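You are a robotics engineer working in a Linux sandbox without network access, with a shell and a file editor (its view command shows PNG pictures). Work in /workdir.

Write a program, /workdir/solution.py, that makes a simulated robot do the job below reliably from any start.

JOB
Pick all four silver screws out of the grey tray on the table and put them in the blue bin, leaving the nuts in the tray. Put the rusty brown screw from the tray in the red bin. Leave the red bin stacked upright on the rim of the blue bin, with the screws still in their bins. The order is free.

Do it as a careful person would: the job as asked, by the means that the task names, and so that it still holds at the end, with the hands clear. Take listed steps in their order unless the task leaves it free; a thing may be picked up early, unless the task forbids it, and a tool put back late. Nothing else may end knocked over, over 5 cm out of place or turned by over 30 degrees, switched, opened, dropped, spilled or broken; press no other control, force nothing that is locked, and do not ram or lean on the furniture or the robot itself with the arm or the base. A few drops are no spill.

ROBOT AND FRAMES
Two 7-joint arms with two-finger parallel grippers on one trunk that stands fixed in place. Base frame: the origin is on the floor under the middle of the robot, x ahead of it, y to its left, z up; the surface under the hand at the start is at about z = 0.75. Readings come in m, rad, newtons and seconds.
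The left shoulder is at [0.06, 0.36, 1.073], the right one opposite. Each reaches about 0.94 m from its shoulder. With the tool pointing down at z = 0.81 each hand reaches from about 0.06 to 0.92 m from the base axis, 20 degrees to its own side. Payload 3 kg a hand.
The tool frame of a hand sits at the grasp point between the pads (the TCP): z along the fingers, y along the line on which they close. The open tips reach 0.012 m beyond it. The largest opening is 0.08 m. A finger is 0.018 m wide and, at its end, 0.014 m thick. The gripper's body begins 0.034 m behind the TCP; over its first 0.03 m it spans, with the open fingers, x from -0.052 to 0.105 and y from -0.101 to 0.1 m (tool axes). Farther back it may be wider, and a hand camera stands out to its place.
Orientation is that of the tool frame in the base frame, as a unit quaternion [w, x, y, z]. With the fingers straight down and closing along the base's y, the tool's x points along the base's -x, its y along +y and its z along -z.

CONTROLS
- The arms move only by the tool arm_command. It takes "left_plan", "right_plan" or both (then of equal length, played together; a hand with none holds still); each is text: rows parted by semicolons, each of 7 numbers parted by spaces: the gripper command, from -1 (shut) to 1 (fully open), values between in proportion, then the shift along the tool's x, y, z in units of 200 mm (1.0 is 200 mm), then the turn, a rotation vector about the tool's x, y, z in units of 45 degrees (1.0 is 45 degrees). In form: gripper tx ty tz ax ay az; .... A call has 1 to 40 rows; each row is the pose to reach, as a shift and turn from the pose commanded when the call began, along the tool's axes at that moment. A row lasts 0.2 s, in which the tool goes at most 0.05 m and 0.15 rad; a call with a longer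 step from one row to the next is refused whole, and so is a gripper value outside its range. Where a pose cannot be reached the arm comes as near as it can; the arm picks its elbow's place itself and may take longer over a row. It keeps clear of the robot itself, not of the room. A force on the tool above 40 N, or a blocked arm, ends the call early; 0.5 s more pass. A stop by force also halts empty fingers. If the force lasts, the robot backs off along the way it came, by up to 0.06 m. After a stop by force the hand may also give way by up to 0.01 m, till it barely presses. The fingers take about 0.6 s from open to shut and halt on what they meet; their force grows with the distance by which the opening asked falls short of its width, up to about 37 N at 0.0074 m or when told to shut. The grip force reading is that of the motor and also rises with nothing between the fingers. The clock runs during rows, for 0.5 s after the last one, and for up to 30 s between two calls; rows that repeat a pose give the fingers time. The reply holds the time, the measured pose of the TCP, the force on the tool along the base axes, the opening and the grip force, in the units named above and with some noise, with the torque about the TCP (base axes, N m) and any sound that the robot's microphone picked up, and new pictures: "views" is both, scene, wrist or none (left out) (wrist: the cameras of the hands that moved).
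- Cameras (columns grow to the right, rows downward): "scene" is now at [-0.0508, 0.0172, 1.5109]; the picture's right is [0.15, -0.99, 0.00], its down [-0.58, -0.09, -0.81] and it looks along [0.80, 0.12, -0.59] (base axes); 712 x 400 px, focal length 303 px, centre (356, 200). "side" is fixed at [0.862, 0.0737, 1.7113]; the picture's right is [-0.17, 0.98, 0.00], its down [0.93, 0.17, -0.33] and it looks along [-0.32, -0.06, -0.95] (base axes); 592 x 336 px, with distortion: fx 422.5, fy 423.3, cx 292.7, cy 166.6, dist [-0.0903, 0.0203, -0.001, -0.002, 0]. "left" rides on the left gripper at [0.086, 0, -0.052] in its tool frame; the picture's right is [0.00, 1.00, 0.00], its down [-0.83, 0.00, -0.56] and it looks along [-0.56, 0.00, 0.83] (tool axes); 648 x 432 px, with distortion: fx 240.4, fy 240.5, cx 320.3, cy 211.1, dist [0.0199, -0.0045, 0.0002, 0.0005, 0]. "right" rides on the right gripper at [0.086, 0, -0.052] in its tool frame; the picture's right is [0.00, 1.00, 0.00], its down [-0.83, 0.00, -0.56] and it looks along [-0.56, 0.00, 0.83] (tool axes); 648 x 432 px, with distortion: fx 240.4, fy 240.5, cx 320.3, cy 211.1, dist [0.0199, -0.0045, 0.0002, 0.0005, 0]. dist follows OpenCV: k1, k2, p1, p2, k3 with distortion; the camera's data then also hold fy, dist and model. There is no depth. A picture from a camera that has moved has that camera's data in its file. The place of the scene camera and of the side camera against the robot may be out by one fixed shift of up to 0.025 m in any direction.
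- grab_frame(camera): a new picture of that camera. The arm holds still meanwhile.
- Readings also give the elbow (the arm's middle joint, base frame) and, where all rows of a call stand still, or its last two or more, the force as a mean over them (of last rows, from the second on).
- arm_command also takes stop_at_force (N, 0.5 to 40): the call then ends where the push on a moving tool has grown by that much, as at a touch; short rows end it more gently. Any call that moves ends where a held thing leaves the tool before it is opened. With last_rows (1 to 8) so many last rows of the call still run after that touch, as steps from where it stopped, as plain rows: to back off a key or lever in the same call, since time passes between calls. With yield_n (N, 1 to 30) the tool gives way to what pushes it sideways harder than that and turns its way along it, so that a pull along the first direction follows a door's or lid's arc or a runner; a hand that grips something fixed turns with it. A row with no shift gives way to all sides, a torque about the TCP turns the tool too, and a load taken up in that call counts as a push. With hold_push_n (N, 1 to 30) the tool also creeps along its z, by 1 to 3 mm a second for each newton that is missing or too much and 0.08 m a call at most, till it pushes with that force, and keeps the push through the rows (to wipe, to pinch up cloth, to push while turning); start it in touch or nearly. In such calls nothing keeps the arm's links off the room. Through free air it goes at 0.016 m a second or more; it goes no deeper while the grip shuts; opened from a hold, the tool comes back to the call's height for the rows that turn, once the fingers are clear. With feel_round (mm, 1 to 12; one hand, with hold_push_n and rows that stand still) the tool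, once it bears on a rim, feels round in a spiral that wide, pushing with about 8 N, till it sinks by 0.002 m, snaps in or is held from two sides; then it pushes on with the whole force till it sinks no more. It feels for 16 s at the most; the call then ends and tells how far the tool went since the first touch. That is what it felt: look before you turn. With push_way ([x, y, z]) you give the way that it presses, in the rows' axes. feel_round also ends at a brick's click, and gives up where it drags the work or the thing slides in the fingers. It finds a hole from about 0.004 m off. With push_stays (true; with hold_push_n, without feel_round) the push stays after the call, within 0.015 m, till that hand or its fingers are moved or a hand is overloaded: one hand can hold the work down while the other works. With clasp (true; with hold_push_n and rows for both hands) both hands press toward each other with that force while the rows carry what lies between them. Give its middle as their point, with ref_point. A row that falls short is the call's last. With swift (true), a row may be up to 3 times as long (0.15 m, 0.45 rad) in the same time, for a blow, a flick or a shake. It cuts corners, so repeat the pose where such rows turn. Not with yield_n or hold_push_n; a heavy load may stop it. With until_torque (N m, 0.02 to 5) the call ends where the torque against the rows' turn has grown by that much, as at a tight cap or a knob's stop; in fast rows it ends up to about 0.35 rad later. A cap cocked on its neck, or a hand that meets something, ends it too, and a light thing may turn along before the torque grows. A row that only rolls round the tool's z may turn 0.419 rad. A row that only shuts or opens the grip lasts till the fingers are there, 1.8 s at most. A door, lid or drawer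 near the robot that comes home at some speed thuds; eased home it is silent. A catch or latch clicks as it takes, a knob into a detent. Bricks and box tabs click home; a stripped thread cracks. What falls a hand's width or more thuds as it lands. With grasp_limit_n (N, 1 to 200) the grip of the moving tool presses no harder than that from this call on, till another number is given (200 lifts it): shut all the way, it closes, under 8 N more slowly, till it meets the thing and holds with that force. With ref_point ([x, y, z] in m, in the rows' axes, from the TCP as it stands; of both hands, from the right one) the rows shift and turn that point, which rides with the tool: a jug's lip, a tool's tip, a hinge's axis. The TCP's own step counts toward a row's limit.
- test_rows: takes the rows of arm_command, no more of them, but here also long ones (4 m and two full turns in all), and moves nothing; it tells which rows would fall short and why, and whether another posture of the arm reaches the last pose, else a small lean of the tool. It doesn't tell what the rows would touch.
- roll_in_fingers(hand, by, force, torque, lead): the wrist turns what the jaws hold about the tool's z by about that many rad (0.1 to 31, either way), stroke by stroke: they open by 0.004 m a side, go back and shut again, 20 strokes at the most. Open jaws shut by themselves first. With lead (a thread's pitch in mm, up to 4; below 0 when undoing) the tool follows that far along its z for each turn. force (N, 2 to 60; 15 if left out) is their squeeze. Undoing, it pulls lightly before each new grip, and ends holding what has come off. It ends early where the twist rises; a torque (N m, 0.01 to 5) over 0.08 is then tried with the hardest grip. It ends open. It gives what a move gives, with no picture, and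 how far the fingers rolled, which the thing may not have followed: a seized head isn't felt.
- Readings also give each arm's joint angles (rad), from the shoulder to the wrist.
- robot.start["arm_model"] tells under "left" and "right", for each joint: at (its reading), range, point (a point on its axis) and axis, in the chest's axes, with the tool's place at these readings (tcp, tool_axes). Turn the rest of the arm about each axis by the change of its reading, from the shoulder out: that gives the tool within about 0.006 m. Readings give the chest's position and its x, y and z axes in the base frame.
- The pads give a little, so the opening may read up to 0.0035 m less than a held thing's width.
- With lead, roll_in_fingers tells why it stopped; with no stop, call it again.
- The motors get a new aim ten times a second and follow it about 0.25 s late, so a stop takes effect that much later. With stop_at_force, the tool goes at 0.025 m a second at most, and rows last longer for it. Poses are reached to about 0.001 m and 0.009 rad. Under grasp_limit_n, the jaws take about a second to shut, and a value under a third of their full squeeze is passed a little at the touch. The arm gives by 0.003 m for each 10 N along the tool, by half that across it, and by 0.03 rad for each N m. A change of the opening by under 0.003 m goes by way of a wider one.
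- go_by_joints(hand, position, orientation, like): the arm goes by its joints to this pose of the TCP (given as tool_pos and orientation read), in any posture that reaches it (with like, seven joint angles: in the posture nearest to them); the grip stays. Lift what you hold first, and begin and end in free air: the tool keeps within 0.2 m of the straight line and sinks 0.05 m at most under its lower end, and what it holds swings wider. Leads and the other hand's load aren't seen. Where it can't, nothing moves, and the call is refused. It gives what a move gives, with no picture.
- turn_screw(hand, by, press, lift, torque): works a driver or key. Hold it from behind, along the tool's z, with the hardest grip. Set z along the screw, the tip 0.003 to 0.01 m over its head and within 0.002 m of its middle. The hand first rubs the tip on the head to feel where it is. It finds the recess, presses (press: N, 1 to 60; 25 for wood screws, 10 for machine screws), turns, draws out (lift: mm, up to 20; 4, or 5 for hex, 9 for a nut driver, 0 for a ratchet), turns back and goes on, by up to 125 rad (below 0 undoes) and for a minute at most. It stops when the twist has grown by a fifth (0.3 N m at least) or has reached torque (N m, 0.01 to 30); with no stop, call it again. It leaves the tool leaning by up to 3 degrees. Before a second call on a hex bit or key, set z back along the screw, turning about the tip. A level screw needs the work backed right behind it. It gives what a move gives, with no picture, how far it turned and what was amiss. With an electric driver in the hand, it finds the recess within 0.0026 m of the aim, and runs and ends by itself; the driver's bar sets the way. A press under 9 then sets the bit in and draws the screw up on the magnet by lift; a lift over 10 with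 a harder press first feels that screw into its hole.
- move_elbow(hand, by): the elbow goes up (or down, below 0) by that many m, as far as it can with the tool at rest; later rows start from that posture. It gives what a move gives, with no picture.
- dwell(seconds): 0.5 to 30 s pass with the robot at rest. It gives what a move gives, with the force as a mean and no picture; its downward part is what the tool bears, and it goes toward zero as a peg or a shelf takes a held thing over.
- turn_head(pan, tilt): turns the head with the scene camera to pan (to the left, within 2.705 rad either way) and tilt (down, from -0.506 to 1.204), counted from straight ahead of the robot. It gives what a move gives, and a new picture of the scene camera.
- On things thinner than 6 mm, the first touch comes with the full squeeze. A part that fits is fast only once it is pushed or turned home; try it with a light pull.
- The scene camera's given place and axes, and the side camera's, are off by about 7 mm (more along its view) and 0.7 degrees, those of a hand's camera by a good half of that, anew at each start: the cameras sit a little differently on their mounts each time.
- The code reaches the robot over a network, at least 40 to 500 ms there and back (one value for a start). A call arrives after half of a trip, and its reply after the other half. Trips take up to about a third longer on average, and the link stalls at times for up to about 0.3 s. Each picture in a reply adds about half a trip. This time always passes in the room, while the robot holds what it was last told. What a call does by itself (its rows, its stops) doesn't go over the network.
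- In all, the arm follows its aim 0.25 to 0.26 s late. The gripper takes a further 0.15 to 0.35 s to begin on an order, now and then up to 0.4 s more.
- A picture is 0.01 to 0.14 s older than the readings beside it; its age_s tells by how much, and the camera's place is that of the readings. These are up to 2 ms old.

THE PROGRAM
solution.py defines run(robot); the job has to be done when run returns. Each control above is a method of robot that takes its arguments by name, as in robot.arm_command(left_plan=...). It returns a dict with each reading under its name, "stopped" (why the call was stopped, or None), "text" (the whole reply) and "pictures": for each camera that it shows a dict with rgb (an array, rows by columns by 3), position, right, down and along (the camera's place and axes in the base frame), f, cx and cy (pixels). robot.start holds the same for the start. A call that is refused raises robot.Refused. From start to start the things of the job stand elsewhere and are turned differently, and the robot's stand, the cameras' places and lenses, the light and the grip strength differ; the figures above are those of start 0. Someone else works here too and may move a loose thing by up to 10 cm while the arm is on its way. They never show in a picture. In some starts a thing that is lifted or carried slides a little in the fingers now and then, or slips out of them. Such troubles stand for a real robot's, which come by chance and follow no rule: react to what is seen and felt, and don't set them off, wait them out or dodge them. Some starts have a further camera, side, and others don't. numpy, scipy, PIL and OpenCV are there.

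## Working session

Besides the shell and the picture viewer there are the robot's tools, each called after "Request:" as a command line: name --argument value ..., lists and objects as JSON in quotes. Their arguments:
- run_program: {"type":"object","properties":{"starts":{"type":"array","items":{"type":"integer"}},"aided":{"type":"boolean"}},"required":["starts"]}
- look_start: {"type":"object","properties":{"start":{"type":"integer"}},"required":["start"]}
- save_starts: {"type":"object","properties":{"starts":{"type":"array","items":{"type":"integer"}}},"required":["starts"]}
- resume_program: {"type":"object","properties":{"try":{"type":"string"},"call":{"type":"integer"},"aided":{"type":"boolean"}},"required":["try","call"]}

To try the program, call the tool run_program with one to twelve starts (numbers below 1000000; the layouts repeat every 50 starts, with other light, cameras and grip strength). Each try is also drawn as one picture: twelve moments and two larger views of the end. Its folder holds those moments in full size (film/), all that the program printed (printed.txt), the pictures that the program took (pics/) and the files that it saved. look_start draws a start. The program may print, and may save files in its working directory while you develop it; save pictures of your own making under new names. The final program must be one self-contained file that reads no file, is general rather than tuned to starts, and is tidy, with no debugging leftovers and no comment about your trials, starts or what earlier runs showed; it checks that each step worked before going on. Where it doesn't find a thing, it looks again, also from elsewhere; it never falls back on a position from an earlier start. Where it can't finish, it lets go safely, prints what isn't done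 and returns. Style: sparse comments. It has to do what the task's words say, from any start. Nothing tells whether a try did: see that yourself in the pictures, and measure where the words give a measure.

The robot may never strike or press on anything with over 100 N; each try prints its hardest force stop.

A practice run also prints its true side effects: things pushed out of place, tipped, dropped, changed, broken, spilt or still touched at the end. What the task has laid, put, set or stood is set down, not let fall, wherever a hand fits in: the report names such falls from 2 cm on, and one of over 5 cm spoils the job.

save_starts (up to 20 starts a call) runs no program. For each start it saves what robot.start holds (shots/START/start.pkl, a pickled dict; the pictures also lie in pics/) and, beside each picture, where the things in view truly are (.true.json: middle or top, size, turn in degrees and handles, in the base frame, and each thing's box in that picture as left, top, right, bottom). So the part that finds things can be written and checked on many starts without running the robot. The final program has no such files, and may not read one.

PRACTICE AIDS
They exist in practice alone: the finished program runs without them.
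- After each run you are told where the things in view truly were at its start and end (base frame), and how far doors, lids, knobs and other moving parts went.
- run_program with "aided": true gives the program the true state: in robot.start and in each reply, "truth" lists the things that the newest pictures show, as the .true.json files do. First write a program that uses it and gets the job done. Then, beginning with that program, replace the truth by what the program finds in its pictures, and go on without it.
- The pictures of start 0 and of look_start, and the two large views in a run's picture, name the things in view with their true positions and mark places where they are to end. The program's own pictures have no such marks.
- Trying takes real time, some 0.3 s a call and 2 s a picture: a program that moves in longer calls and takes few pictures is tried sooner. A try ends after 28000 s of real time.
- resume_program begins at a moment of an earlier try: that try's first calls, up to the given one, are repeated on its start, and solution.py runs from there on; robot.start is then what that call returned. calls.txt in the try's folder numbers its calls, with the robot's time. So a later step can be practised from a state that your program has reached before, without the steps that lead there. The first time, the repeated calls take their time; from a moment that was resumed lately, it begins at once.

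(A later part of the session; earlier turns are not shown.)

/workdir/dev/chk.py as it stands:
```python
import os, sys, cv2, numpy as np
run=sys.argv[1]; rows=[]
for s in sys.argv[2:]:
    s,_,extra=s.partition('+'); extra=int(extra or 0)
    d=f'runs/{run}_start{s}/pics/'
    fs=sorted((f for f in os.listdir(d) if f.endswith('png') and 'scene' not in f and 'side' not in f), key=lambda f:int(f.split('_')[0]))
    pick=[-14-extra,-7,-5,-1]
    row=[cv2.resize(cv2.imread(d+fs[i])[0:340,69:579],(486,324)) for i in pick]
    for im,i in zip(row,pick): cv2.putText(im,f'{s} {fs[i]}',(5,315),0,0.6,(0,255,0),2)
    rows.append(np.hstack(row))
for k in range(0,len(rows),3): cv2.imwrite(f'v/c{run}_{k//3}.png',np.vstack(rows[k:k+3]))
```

View /workdir/v/c050_0.png

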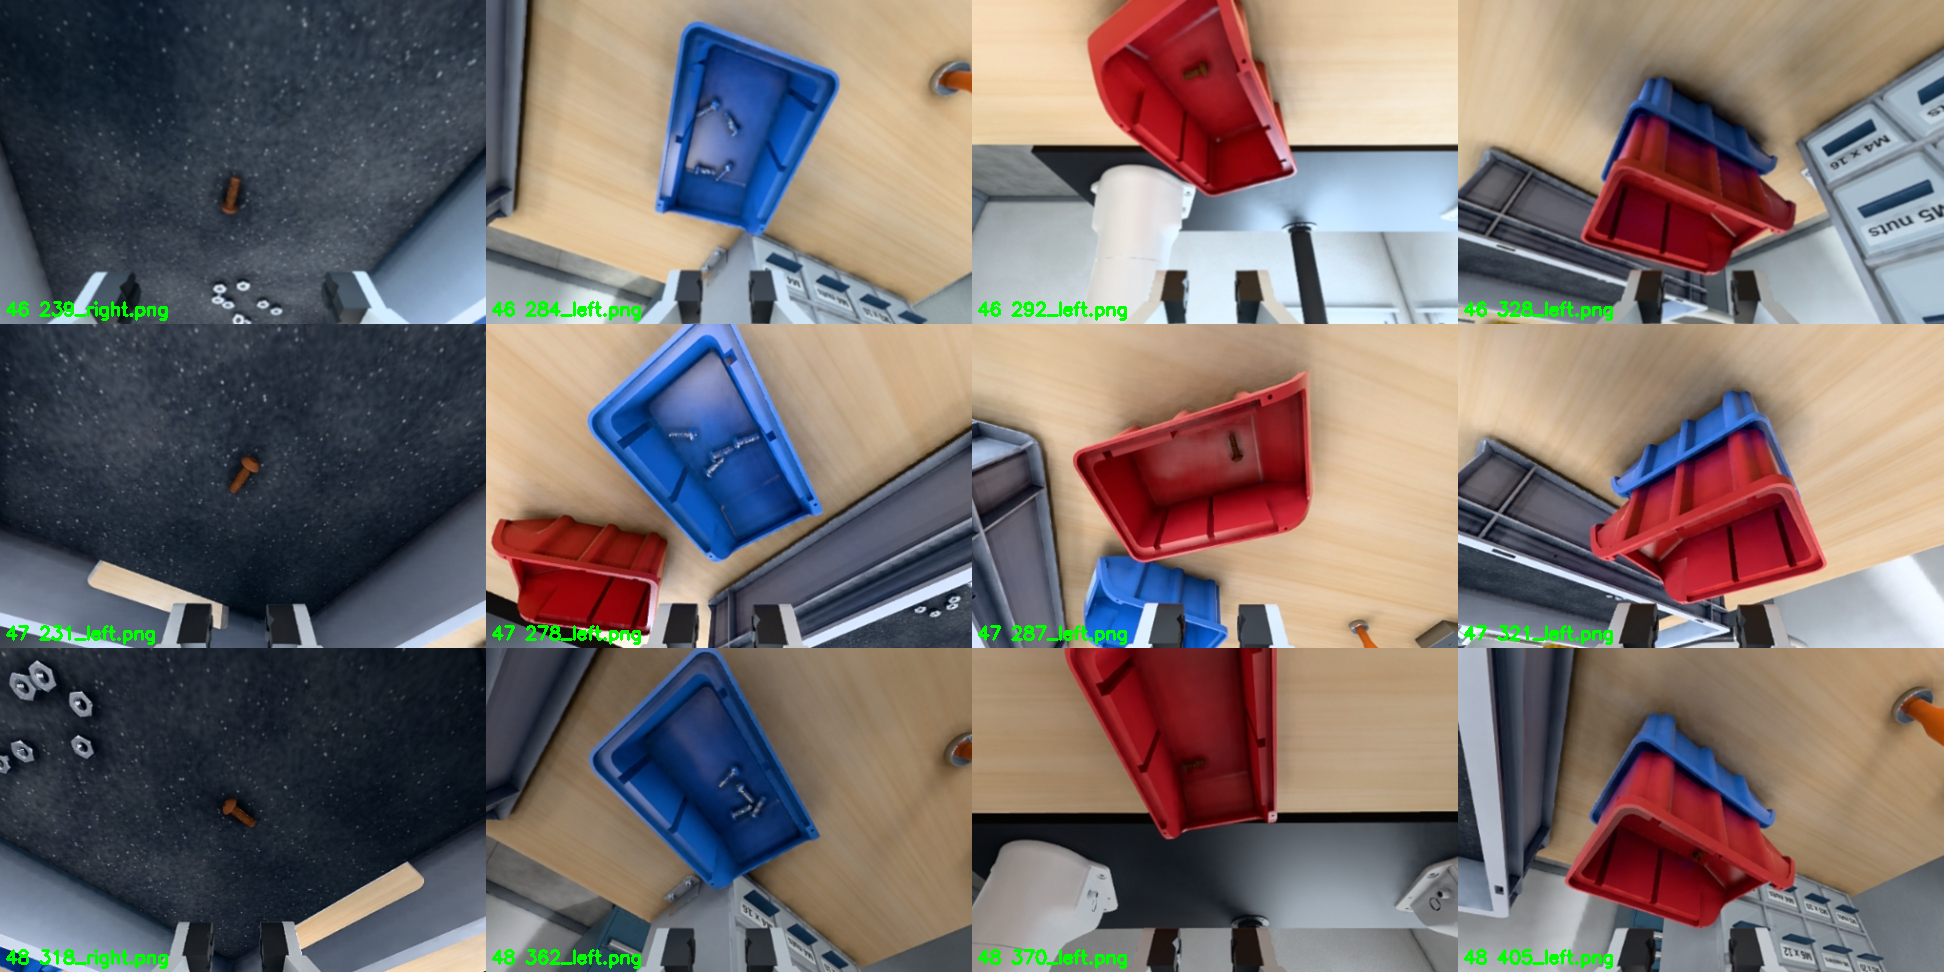

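View /workdir/v/c050_1.png

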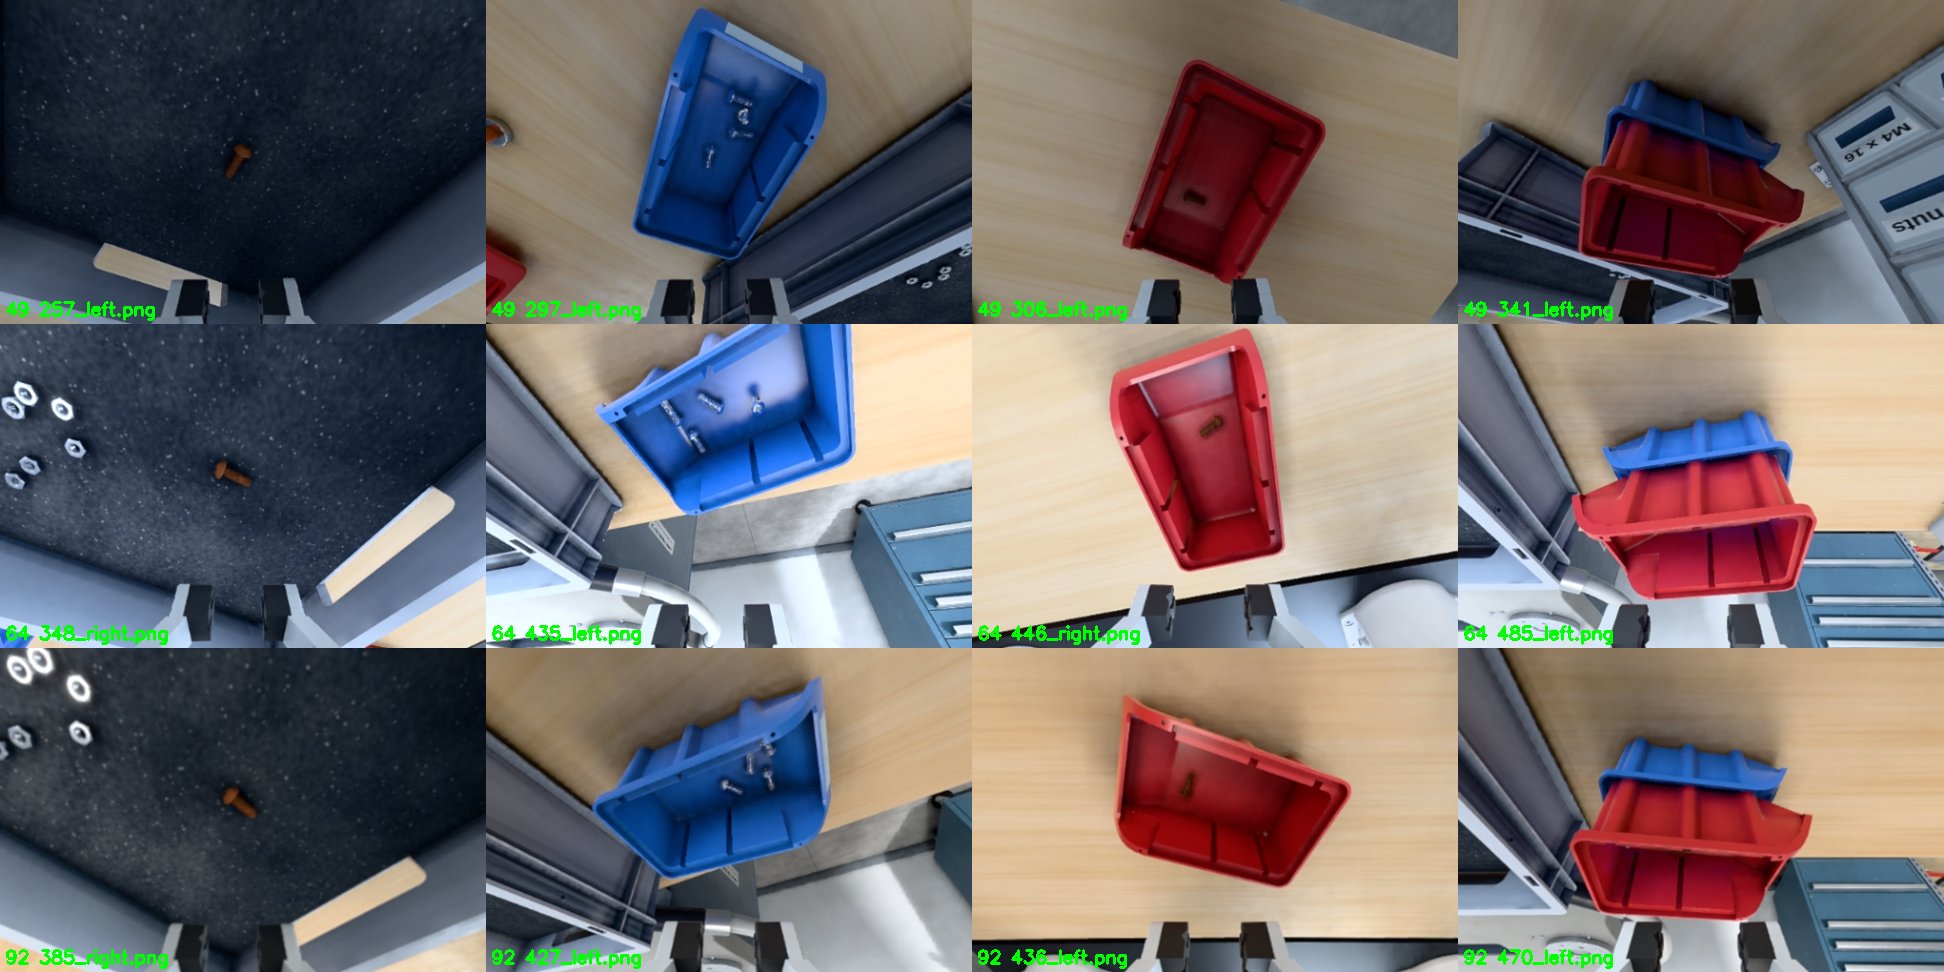

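Request:
run_program --starts '[90,76,91,151,1207,3333]'

```text
start 90: the program ran to its end; ended at 892 s after 455 calls; force stops 0; side effects: none; picture: runs/051_start90/film.png
truly, at the start (base frame, m): button head screw middle [0.75, -0.21, 0.826], turned -90.0 degrees; blue parts bin middle [0.922, 0.078, 0.787], turned -142.0 degrees; button head screw middle [0.738, -0.33, 0.819], turned -90.0 degrees; button head screw middle [0.81, -0.33, 0.826], turned -90.0 degrees; button head screw middle [0.858, -0.33, 0.819], turned -90.0 degrees; rusty screw middle [0.738, -0.27, 0.819], turned -90.0 degrees; red parts bin middle [0.432, 0.125, 0.787], turned 89.0 degrees; blue bin's stacking rim top [0.923, 0.077, 0.819], turned -142.0 degrees; scale power key middle [0.522, -0.599, 0.784], slid to -0.0 (shut 0.0, open 0.002)
truly, at the end (base frame, m): blue parts bin middle [0.886, 0.086, 0.787], turned -142.0 degrees; button head screw middle [0.889, 0.118, 0.757], turned 128.0 degrees; rusty screw middle [0.953, 0.057, 0.826], turned -121.0 degrees; red parts bin middle [0.886, 0.087, 0.857], turned -142.0 degrees; blue bin's stacking rim top [0.887, 0.085, 0.819], turned -142.0 degrees; scale power key middle [0.522, -0.599, 0.784], slid to -0.0 (shut 0.0, open 0.002); scale tare key middle [0.522, -0.635, 0.784], slid to -0.0 (shut 0.0, open 0.002); gauge lifting knob middle [0.55, -0.865, 0.919], slid to -0.0 (shut 0.0, open 0.025); scale part dial middle [0.531, -0.742, 0.793], turned to -45.0 degrees (shut -45.0, open 45.0); gauge power key middle [0.536, -0.865, 0.886], slid to -0.0 (shut 0.0, open 0.002); counting scale middle [0.62, -0.67, 0.782], turned -90.0 degrees; pick-up magnet middle [0.63, 0.51, 0.783], turned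 -90.0 degrees; tapped test plate middle [0.61, 0.69, 0.76], turned -90.0 degrees
truly, parts that move: scale power key slides from 0 (shut) to 2 (open) mm: -0 at the start, -0 to -0 on the way, -0 at the end; scale tare key slides from 0 (shut) to 2 (open) mm: -0 at the start, -0 to -0 on the way, -0 at the end; gauge lifting knob slides from 0 (shut) to 25 (open) mm: -0 at the start, -0 to -0 on the way, -0 at the end; scale part dial turns from -45 (shut) to 45 (open) degrees: -45 at the start, -45 to -45 on the way, -45 at the end; top right small parts cabinet drawer slides from 0 (shut) to 125 (open) mm: 0 at the start, 0 to 0 on the way, 0 at the end; middle right small parts cabinet drawer slides from 0 (shut) to 125 (open) mm: 0 at the start, 0 to 0 on the way, 0 at the end; bottom right small parts cabinet drawer slides from 0 (shut) to 125 (open) mm: 0 at the start, 0 to 0 on the way, 0 at the end; top third small parts cabinet drawer slides from 0 (shut) to 125 (open) mm: 0 at the start, 0 to 0 on the way, 0 at the end

start 76: the program ran to its end; ended at 527 s after 320 calls; force stops 0; side effects: none; picture: runs/051_start76/film.png
truly, at the start (base frame, m): button head screw middle [0.7, -0.063, 0.826], turned -90.0 degrees; blue parts bin middle [0.841, 0.158, 0.787], turned -24.0 degrees; button head screw middle [0.688, -0.183, 0.819], turned -90.0 degrees; button head screw middle [0.76, -0.183, 0.826], turned -90.0 degrees; button head screw middle [0.808, -0.183, 0.819], turned -90.0 degrees; rusty screw middle [0.688, -0.123, 0.819], turned -90.0 degrees; red parts bin middle [0.46, 0.208, 0.787], turned -37.0 degrees; blue bin's stacking rim top [0.841, 0.159, 0.819], turned -24.0 degrees; hex nut middle [0.805,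 -0.051, 0.817], turned -39.0 degrees; grey tray middle [0.75, -0.123, 0.809], turned -90.0 degrees; hex nut middle [0.798, -0.066, 0.817], turned -62.0 degrees; hex nut middle [0.776, -0.091, 0.817], turned -105.0 degrees; foam insert middle [0.75, -0.123, 0.784], turned -90.0 degrees; hex nut middle [0.785, -0.11, 0.817], turned -71.0 degrees
truly, at the end (base frame, m): blue parts bin middle [0.838, 0.159, 0.787], turned -24.0 degrees; button head screw middle [0.855, 0.17, 0.757], turned -132.0 degrees; button head screw middle [0.829, 0.135, 0.757], turned 38.0 degrees; red parts bin middle [0.836, 0.156, 0.857], turned -24.0 degrees; blue bin's stacking rim top [0.838, 0.16, 0.819], turned -24.0 degrees; gauge lifting knob middle [0.5, -0.815, 0.919], slid to -0.0 (shut 0.0, open 0.025); scale power key middle [0.472, -0.549, 0.784], slid to -0.0 (shut 0.0, open 0.002); scale tare key middle [0.472, -0.585, 0.784], slid to -0.0 (shut 0.0, open 0.002); scale part dial middle [0.481, -0.692, 0.793], turned to -45.0 degrees (shut -45.0, open 45.0); counting scale middle [0.57, -0.62, 0.782], turned -90.0 degrees; pick-up magnet middle [0.58, 0.56, 0.783], turned -90.0 degrees; thickness gauge middle [0.525, -0.815, 0.842], turned -90.0 degrees; tapped test plate middle [0.56, 0.74, 0.76], turned -90.0 degrees
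truly, parts that move: gauge lifting knob slides from 0 (shut) to 25 (open) mm: -0 at the start, -0 to -0 on the way, -0 at the end; scale power key slides from 0 (shut) to 2 (open) mm: -0 at the start, -0 to -0 on the way, -0 at the end; scale tare key slides from 0 (shut) to 2 (open) mm: -0 at the start, -0 to -0 on the way, -0 at the end; scale part dial turns from -45 (shut) to 45 (open) degrees: -45 at the start, -45 to -45 on the way, -45 at the end; top right small parts cabinet drawer slides from 0 (shut) to 125 (open) mm: 0 at the start, 0 to 0 on the way, 0 at the end; middle right small parts cabinet drawer slides from 0 (shut) to 125 (open) mm: 0 at the start, 0 to 0 on the way, 0 at the end; bottom right small parts cabinet drawer slides from 0 (shut) to 125 (open) mm: 0 at the start, 0 to 0 on the way, 0 at the end; middle third small parts cabinet drawer slides from 0 (shut) to 125 (open) mm: 0 at the start, 0 to 0 on the way, 0 at the end

start 91: the program ran to its end; ended at 570 s after 280 calls; force stops 0; side effects: none; picture: runs/051_start91/film.png
truly, at the start (base frame, m): button head screw middle [0.541, 0.01, 0.826], turned -90.0 degrees; blue parts bin middle [0.546, 0.319, 0.787], turned 41.0 degrees; button head screw middle [0.529, -0.11, 0.819], turned -90.0 degrees; button head screw middle [0.601, -0.11, 0.826], turned -90.0 degrees; button head screw middle [0.649, -0.11, 0.819], turned -90.0 degrees; rusty screw middle [0.529, -0.05, 0.819], turned -90.0 degrees; red parts bin middle [0.317, 0.321, 0.787], turned -153.0 degrees; blue bin's stacking rim top [0.545, 0.32, 0.819], turned 41.0 degrees; hex nut middle [0.643, -0.035, 0.817], turned -48.0 degrees; hex nut middle [0.626, -0.037, 0.817], turned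 -71.0 degrees; hex nut middle [0.648, -0.024, 0.817], turned -85.0 degrees; hex nut middle [0.668, -0.009, 0.82], turned -139.0 degrees; hex nut middle [0.617, -0.018, 0.817], turned -105.0 degrees; hex nut middle [0.703, -0.017, 0.817], turned -90.0 degrees; hex nut middle [0.675, 0.0, 0.817], turned -53.0 degrees; hex nut middle [0.639, 0.007, 0.817], turned -62.0 degrees
truly, at the end (base frame, m): button head screw middle [0.549, 0.296, 0.765], turned -66.0 degrees; blue parts bin middle [0.544, 0.317, 0.787], turned 41.0 degrees; button head screw middle [0.567, 0.288, 0.757], turned -39.0 degrees; button head screw middle [0.541, 0.282, 0.757], turned -85.0 degrees; button head screw middle [0.564, 0.308, 0.757], turned -48.0 degrees; rusty screw middle [0.55, 0.346, 0.827], turned 31.0 degrees; red parts bin middle [0.545, 0.315, 0.857], turned 41.0 degrees; blue bin's stacking rim top [0.543, 0.318, 0.819], turned 41.0 degrees; gauge lifting knob middle [0.5, -0.815, 0.919], slid to -0.0 (shut 0.0, open 0.025); scale power key middle [0.472, -0.549, 0.784], slid to -0.0 (shut 0.0, open 0.002); scale tare key middle [0.472, -0.585, 0.784], slid to -0.0 (shut 0.0, open 0.002); gauge power key middle [0.485, -0.815, 0.886], slid to -0.0 (shut 0.0, open 0.002); scale part dial middle [0.481, -0.692, 0.793], turned to -45.0 degrees (shut -45.0, open 45.0); counting scale middle [0.57, -0.62, 0.782], turned -90.0 degrees; pick-up magnet middle [0.58, 0.56, 0.783], turned -90.0 degrees; thickness gauge middle [0.525, -0.815, 0.842], turned -90.0 degrees
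truly, parts that move: scale power key slides from 0 (shut) to 2 (open) mm: -0 at the start, -0 to -0 on the way, -0 at the end; scale tare key slides from 0 (shut) to 2 (open) mm: -0 at the start, -0 to -0 on the way, -0 at the end; gauge lifting knob slides from 0 (shut) to 25 (open) mm: -0 at the start, -0 to -0 on the way, -0 at the end; scale part dial turns from -45 (shut) to 45 (open) degrees: -45 at the start, -45 to -45 on the way, -45 at the end; top right small parts cabinet drawer slides from 0 (shut) to 125 (open) mm: 0 at the start, 0 to 0 on the way, 0 at the end; middle right small parts cabinet drawer slides from 0 (shut) to 125 (open) mm: 0 at the start, 0 to 0 on the way, 0 at the end; gauge power key slides from 0 (shut) to 2 (open) mm: -0 at the start, -0 to -0 on the way, -0 at the end

start 151: the program ran to its end; ended at 474 s after 291 calls; force stops 0; side effects: none; picture: runs/051_start151/film.png
truly, at the start (base frame, m): button head screw middle [0.656, 0.01, 0.826], turned -90.0 degrees; blue parts bin middle [0.645, 0.199, 0.787], turned 111.0 degrees; button head screw middle [0.644, -0.11, 0.819], turned -90.0 degrees; button head screw middle [0.716, -0.11, 0.826], turned -90.0 degrees; button head screw middle [0.764, -0.11, 0.819], turned -90.0 degrees; rusty screw middle [0.644, -0.05, 0.819], turned -90.0 degrees; red parts bin middle [0.343, 0.007, 0.787], turned 169.0 degrees; blue bin's stacking rim top [0.644, 0.199, 0.819], turned 111.0 degrees; grey tray middle [0.706, -0.05, 0.809], turned -90.0 degrees; hex nut middle [0.741, -0.037, 0.817], turned -71.0 degrees; hex nut middle [0.732, -0.018, 0.817], turned -105.0 degrees; foam insert middle [0.706, -0.05, 0.784], turned -90.0 degrees; hex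 nut middle [0.758, -0.035, 0.817], turned -48.0 degrees; hex nut middle [0.763, -0.024, 0.817], turned -85.0 degrees
truly, at the end (base frame, m): blue parts bin middle [0.646, 0.197, 0.787], turned 111.0 degrees; red parts bin middle [0.649, 0.198, 0.857], turned 111.0 degrees; blue bin's stacking rim top [0.645, 0.196, 0.819], turned 111.0 degrees; gauge lifting knob middle [0.5, -0.815, 0.919], slid to -0.0 (shut 0.0, open 0.025); scale power key middle [0.472, -0.549, 0.784], slid to -0.0 (shut 0.0, open 0.002); scale tare key middle [0.472, -0.585, 0.784], slid to -0.0 (shut 0.0, open 0.002); scale part dial middle [0.481, -0.692, 0.793], turned to -45.0 degrees (shut -45.0, open 45.0); counting scale middle [0.57, -0.62, 0.782], turned -90.0 degrees; pick-up magnet middle [0.58, 0.56, 0.783], turned -90.0 degrees; thickness gauge middle [0.525, -0.815, 0.842], turned -90.0 degrees; tapped test plate middle [0.56, 0.74, 0.76], turned -90.0 degrees
truly, parts that move: gauge lifting knob slides from 0 (shut) to 25 (open) mm: -0 at the start, -0 to -0 on the way, -0 at the end; scale power key slides from 0 (shut) to 2 (open) mm: -0 at the start, -0 to -0 on the way, -0 at the end; scale tare key slides from 0 (shut) to 2 (open) mm: -0 at the start, -0 to -0 on the way, -0 at the end; scale part dial turns from -45 (shut) to 45 (open) degrees: -45 at the start, -45 to -45 on the way, -45 at the end

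start 1207: the program ran to its end; ended at 476 s after 292 calls; force stops 0; side effects: none; picture: runs/051_start1207/film.png
truly, at the start (base frame, m): button head screw middle [0.634, 0.01, 0.826], turned -90.0 degrees; blue parts bin middle [0.74, 0.249, 0.787], turned -68.0 degrees; button head screw middle [0.622, -0.11, 0.819], turned -90.0 degrees; button head screw middle [0.694, -0.11, 0.826], turned -90.0 degrees; button head screw middle [0.742, -0.11, 0.819], turned -90.0 degrees; rusty screw middle [0.622, -0.05, 0.819], turned -90.0 degrees; red parts bin middle [0.292, 0.263, 0.787], turned 8.0 degrees; blue bin's stacking rim top [0.741, 0.25, 0.819], turned -68.0 degrees; hex nut middle [0.719, -0.037, 0.817], turned -71.0 degrees; hex nut middle [0.736, -0.035, 0.817], turned -48.0 degrees; grey tray middle [0.684, -0.05, 0.809], turned -90.0 degrees; hex nut middle [0.71, -0.018, 0.817], turned -105.0 degrees; hex nut middle [0.741, -0.024, 0.817], turned -85.0 degrees; foam insert middle [0.684, -0.05, 0.784], turned -90.0 degrees; hex nut middle [0.761, -0.009, 0.82], turned -139.0 degrees; hex nut middle [0.732, 0.007, 0.817], turned -62.0 degrees
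truly, at the end (base frame, m): blue parts bin middle [0.741, 0.247, 0.787], turned -68.0 degrees; red parts bin middle [0.739, 0.245, 0.857], turned -68.0 degrees; blue bin's stacking rim top [0.742, 0.247, 0.819], turned -68.0 degrees; gauge lifting knob middle [0.55, -0.815, 0.919], slid to -0.0 (shut 0.0, open 0.025); scale power key middle [0.522, -0.549, 0.784], slid to -0.0 (shut 0.0, open 0.002); scale tare key middle [0.522, -0.585, 0.784], slid to -0.0 (shut 0.0, open 0.002); scale part dial middle [0.531, -0.692, 0.793], turned to -45.0 degrees (shut -45.0, open 45.0); counting scale middle [0.62, -0.62, 0.782], turned -90.0 degrees; pick-up magnet middle [0.63, 0.56, 0.783], turned -90.0 degrees
truly, parts that move: scale power key slides from 0 (shut) to 2 (open) mm: -0 at the start, -0 to -0 on the way, -0 at the end; scale tare key slides from 0 (shut) to 2 (open) mm: -0 at the start, -0 to -0 on the way, -0 at the end; scale part dial turns from -45 (shut) to 45 (open) degrees: -45 at the start, -45 to -45 on the way, -45 at the end; top right small parts cabinet drawer slides from 0 (shut) to 125 (open) mm: 0 at the start, 0 to 0 on the way, 0 at the end; middle right small parts cabinet drawer slides from 0 (shut) to 125 (open) mm: 0 at the start, 0 to 0 on the way, 0 at the end; top third small parts cabinet drawer slides from 0 (shut) to 125 (open) mm: 0 at the start, 0 to 0 on the way, 0 at the end; bottom right small parts cabinet drawer slides from 0 (shut) to 125 (open) mm: 0 at the start, 0 to 0 on the way, 0 at the end; middle third small parts cabinet drawer slides from 0 (shut) to 125 (open) mm: 0 at the start, 0 to 0 on the way, 0 at the end

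start 3333: the program ran to its end; ended at 479 s after 288 calls; force stops 0; side effects: none; picture: runs/051_start3333/film.png
truly, at the start (base frame, m): button head screw middle [0.553, 0.01, 0.826], turned -90.0 degrees; blue parts bin middle [0.517, 0.304, 0.787], turned 10.0 degrees; button head screw middle [0.541, -0.11, 0.819], turned -90.0 degrees; button head screw middle [0.613, -0.11, 0.826], turned -90.0 degrees; button head screw middle [0.661, -0.11, 0.819], turned -90.0 degrees; rusty screw middle [0.541, -0.05, 0.819], turned -90.0 degrees; red parts bin middle [0.335, 0.247, 0.787], turned 26.0 degrees; blue bin's stacking rim top [0.517, 0.305, 0.819], turned 10.0 degrees; hex nut middle [0.638, -0.037, 0.817], turned -71.0 degrees; hex nut middle [0.655, -0.035, 0.817], turned -48.0 degrees; hex nut middle [0.66, -0.024, 0.817], turned -85.0 degrees; hex nut middle [0.629, -0.018, 0.817], turned -105.0 degrees; hex nut middle [0.68, -0.009, 0.82], turned -139.0 degrees; hex nut middle [0.715, -0.016, 0.817], turned -90.0 degrees; grey tray middle [0.603, -0.05, 0.809], turned -90.0 degrees; hex nut middle [0.687, 0.0, 0.817], turned -53.0 degrees
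truly, at the end (base frame, m): button head screw middle [0.515, 0.284, 0.763], turned -120.0 degrees; blue parts bin middle [0.514, 0.304, 0.787], turned 11.0 degrees; button head screw middle [0.507, 0.289, 0.757], turned -94.0 degrees; button head screw middle [0.544, 0.268, 0.757], turned -96.0 degrees; button head screw middle [0.508, 0.263, 0.757], turned 103.0 degrees; rusty screw middle [0.528, 0.28, 0.827], turned -82.0 degrees; red parts bin middle [0.514, 0.3, 0.857], turned 11.0 degrees; blue bin's stacking rim top [0.514, 0.305, 0.819], turned 11.0 degrees; gauge lifting knob middle [0.5, -0.815, 0.919], slid to -0.0 (shut 0.0, open 0.025); scale power key middle [0.472, -0.549, 0.784], slid to -0.0 (shut 0.0, open 0.002); scale tare key middle [0.472, -0.585, 0.784], slid to -0.0 (shut 0.0, open 0.002); gauge power key middle [0.486, -0.815, 0.886], slid to -0.0 (shut 0.0, open 0.002); scale part dial middle [0.481, -0.692, 0.793], turned to -45.0 degrees (shut -45.0, open 45.0); counting scale middle [0.57, -0.62, 0.782], turned -90.0 degrees; pick-up magnet middle [0.58, 0.56, 0.783], turned -90.0 degrees; thickness gauge middle [0.525, -0.815, 0.842], turned -90.0 degrees
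truly, parts that move: gauge lifting knob slides from 0 (shut) to 25 (open) mm: -0 at the start, -0 to -0 on the way, -0 at the end; scale power key slides from 0 (shut) to 2 (open) mm: -0 at the start, -0 to -0 on the way, -0 at the end; scale tare key slides from 0 (shut) to 2 (open) mm: -0 at the start, -0 to -0 on the way, -0 at the end; scale part dial turns from -45 (shut) to 45 (open) degrees: -45 at the start, -45 to -45 on the way, -45 at the end; top right small parts cabinet drawer slides from 0 (shut) to 125 (open) mm: 0 at the start, 0 to 0 on the way, 0 at the end; middle right small parts cabinet drawer slides from 0 (shut) to 125 (open) mm: 0 at the start, 0 to 0 on the way, 0 at the end; gauge power key slides from 0 (shut) to 2 (open) mm: -0 at the start, -0 to -0 on the way, -0 at the end
```

```bash
cd /workdir; for s in 90 76 91 151 1207 3333; do echo "== $s: $(cat runs/051_start$s/printed.txt | tr '\n' '|') $(ls runs/051_start$s/pics | grep png | sed 's/.png//' | tail -24 | tr '\n' ' ')"; done; python3 dev/chk.py 051 90 76 91 151 1207 3333; cmp solution.py runs/051_start90/solution.py && cmp solution.py runs/050_start46/solution.py && echo same
```

```text
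== 90:  347_right 352_right 356_right 365_right 379_left 383_left 387_left 397_left 401_left 409_left 417_right 421_right 425_right 435_right 439_right 447_right 454_left 459_left 463_left 467_left 473_left 482_left 497_left 501_left 
== 76:  207_left 217_left 221_left 230_left 234_left 238_left 242_left 252_left 256_left 265_left 273_right 277_right 281_right 291_right 295_right 304_right 312_left 317_left 321_left 325_left 331_left 341_left 356_left 360_left 
== 91:  153_left 163_left 167_left 176_left 181_left 185_left 189_left 199_left 204_left 212_left 220_right 224_right 229_right 240_right 244_right 253_right 262_left 266_left 270_left 275_left 286_right 295_right 314_left 318_left 
== 151:  181_left 191_left 195_left 204_left 208_left 212_left 217_left 226_left 231_left 239_left 244_left 248_left 252_left 262_left 266_left 275_left 279_left 283_left 288_left 292_left 298_left 308_left 323_left 327_left 
== 1207:  175_left 185_left 189_left 198_left 202_left 207_left 211_left 221_left 225_left 234_left 242_right 246_right 250_right 260_right 264_right 273_right 282_left 286_left 290_left 294_left 301_left 311_left 326_left 330_left 
== 3333:  160_left 170_left 174_left 183_left 187_left 192_left 196_left 206_left 210_left 219_left 227_right 231_right 235_right 245_right 249_right 258_right 267_left 271_left 275_left 279_left 290_right 300_right 319_left 323_left 
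same
```

View /workdir/v/c051_0.png

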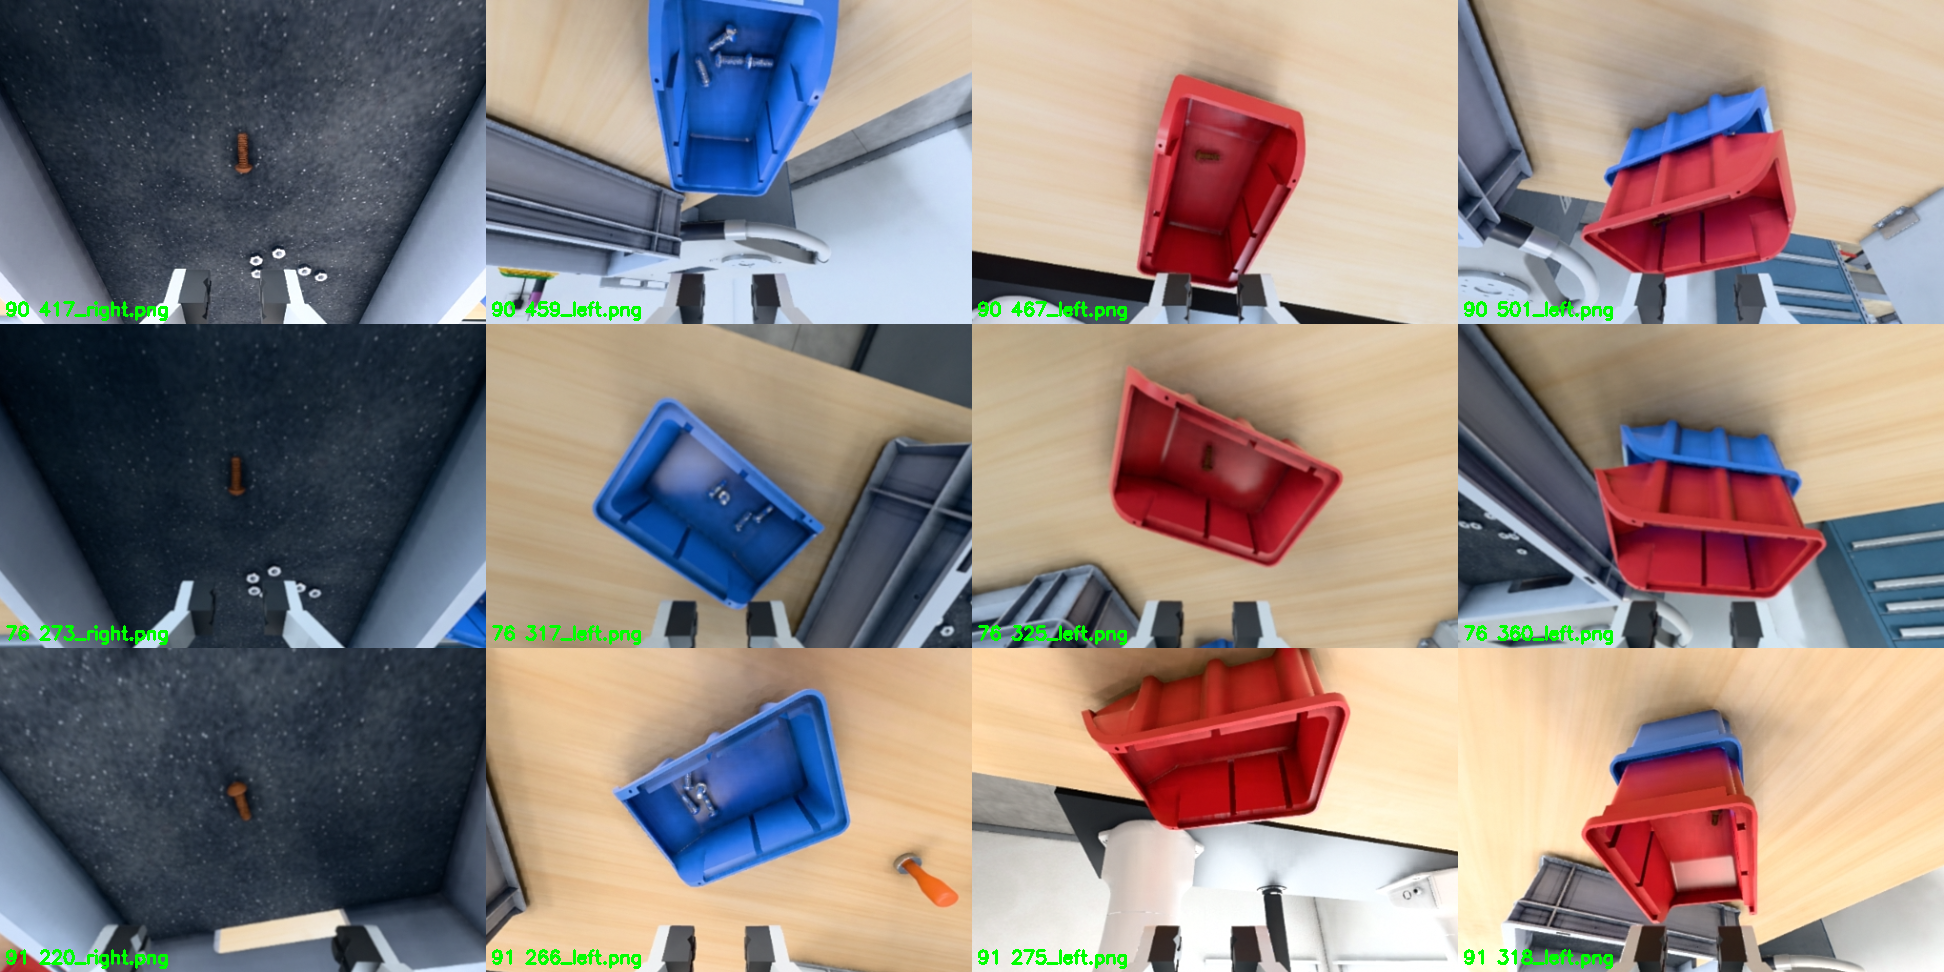

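View /workdir/v/c051_1.png

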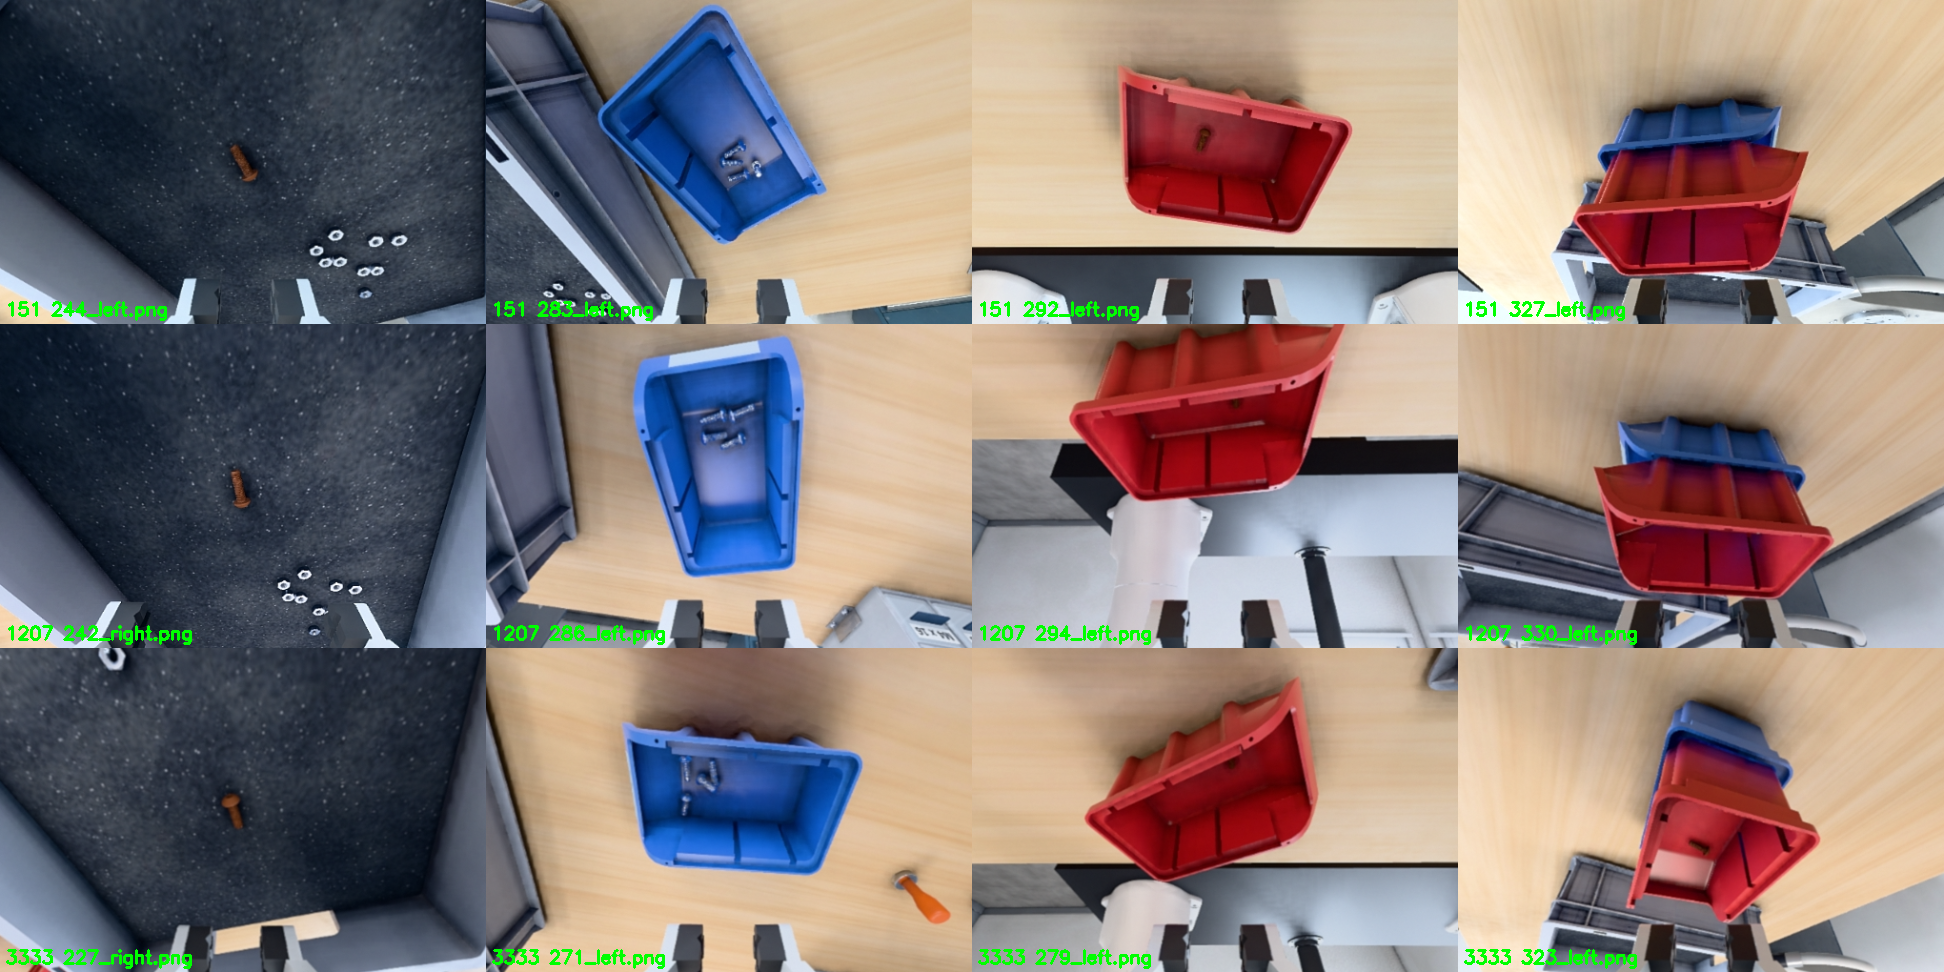

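View /workdir/runs/051_start90/film.png

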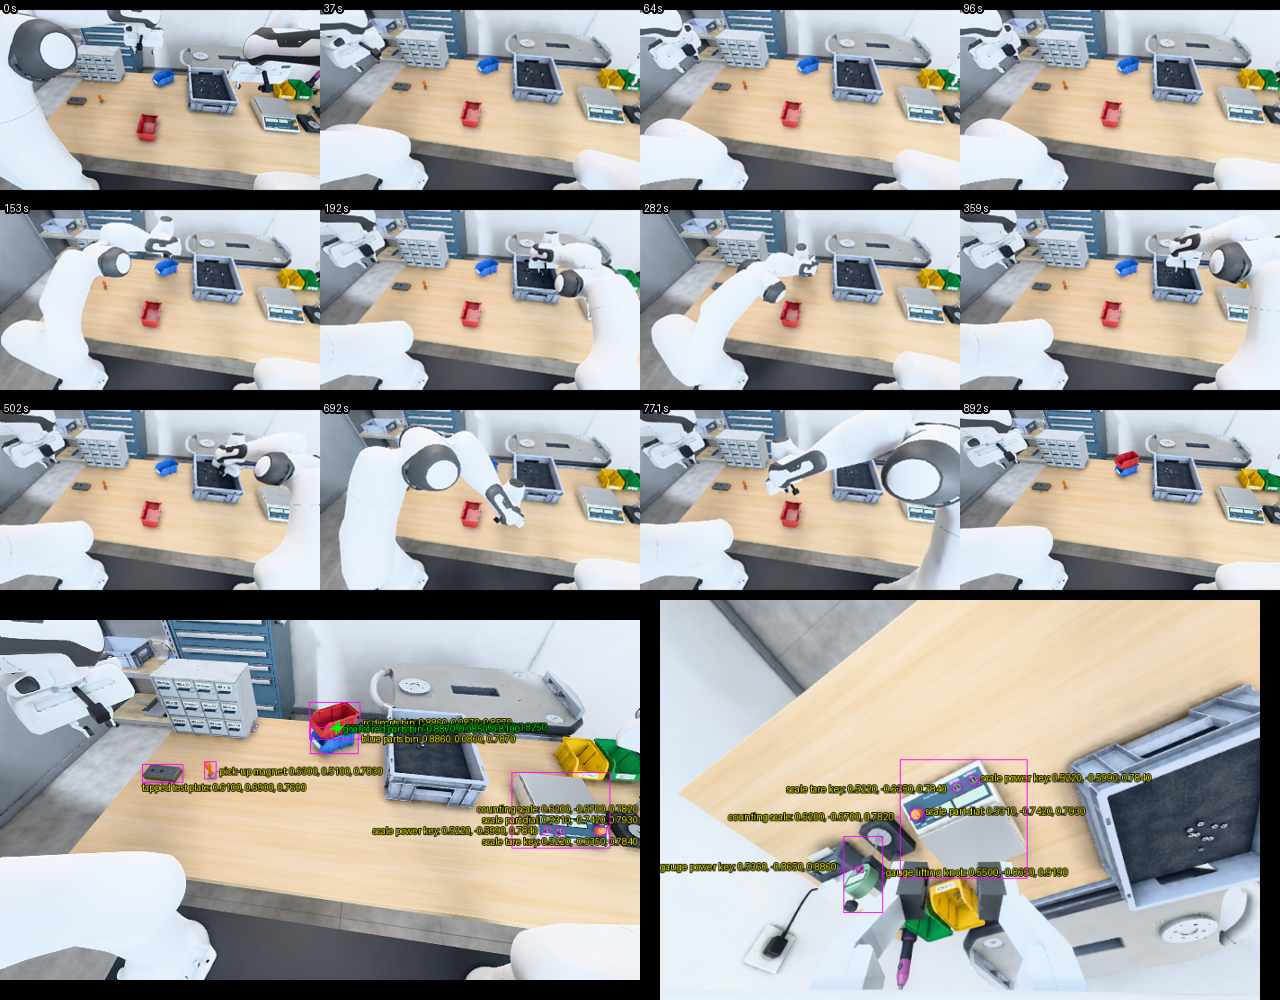

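```bash
cd /workdir; cmp solution.py final_v3.py && echo identical; sed -n 1,22p solution.py; grep -n "open(\|pickle\|truth\|imwrite\|print(\|sleep\|^import\|^from" solution.py; grep -n -i "#.*\(trial\|start [0-9]\|run [0-9]\|debug\|todo\|earlier\)" solution.py; grep -c "^\s*#" solution.py; awk 'length>120' solution.py | wc -l; python3 -m pyflakes solution.py 2>&1 | head -5
```

```text
identical
"""Sort the screws from the tray into the two bins and stack the red bin on the blue one."""
import collections
import copy
import functools
import itertools

import cv2
import numpy as np
from scipy.optimize import least_squares
from scipy.spatial.transform import Rotation

MM = 0.001
DEG = np.pi / 180
X, Y, UP = np.eye(3)
DOWN = np.diag([-1.0, 1.0, -1.0])
TABLE = 0.75
TALL = TABLE + 0.27

TRAY_OUTER = np.array([199, 149]) * MM
TRAY_INNER = np.array([183, 134]) * MM
FOAM_HALF = np.array([180, 132]) * MM
TRAY_RIM, FOAM = 118.5 * MM, 64 * MM
2:import collections
3:import copy
4:import functools
5:import itertools
7:import cv2
8:import numpy as np
9:from scipy.optimize import least_squares
10:from scipy.spatial.transform import Rotation
1494:            print(trouble)
1527:                print(f"Not done: {count} {colour} screw(s) not put in the {self.bins[colour].name}.")
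1529:            print("Not done: the red bin is not stacked on the blue bin.")
21
0
python3.13: No module named pyflakes
```

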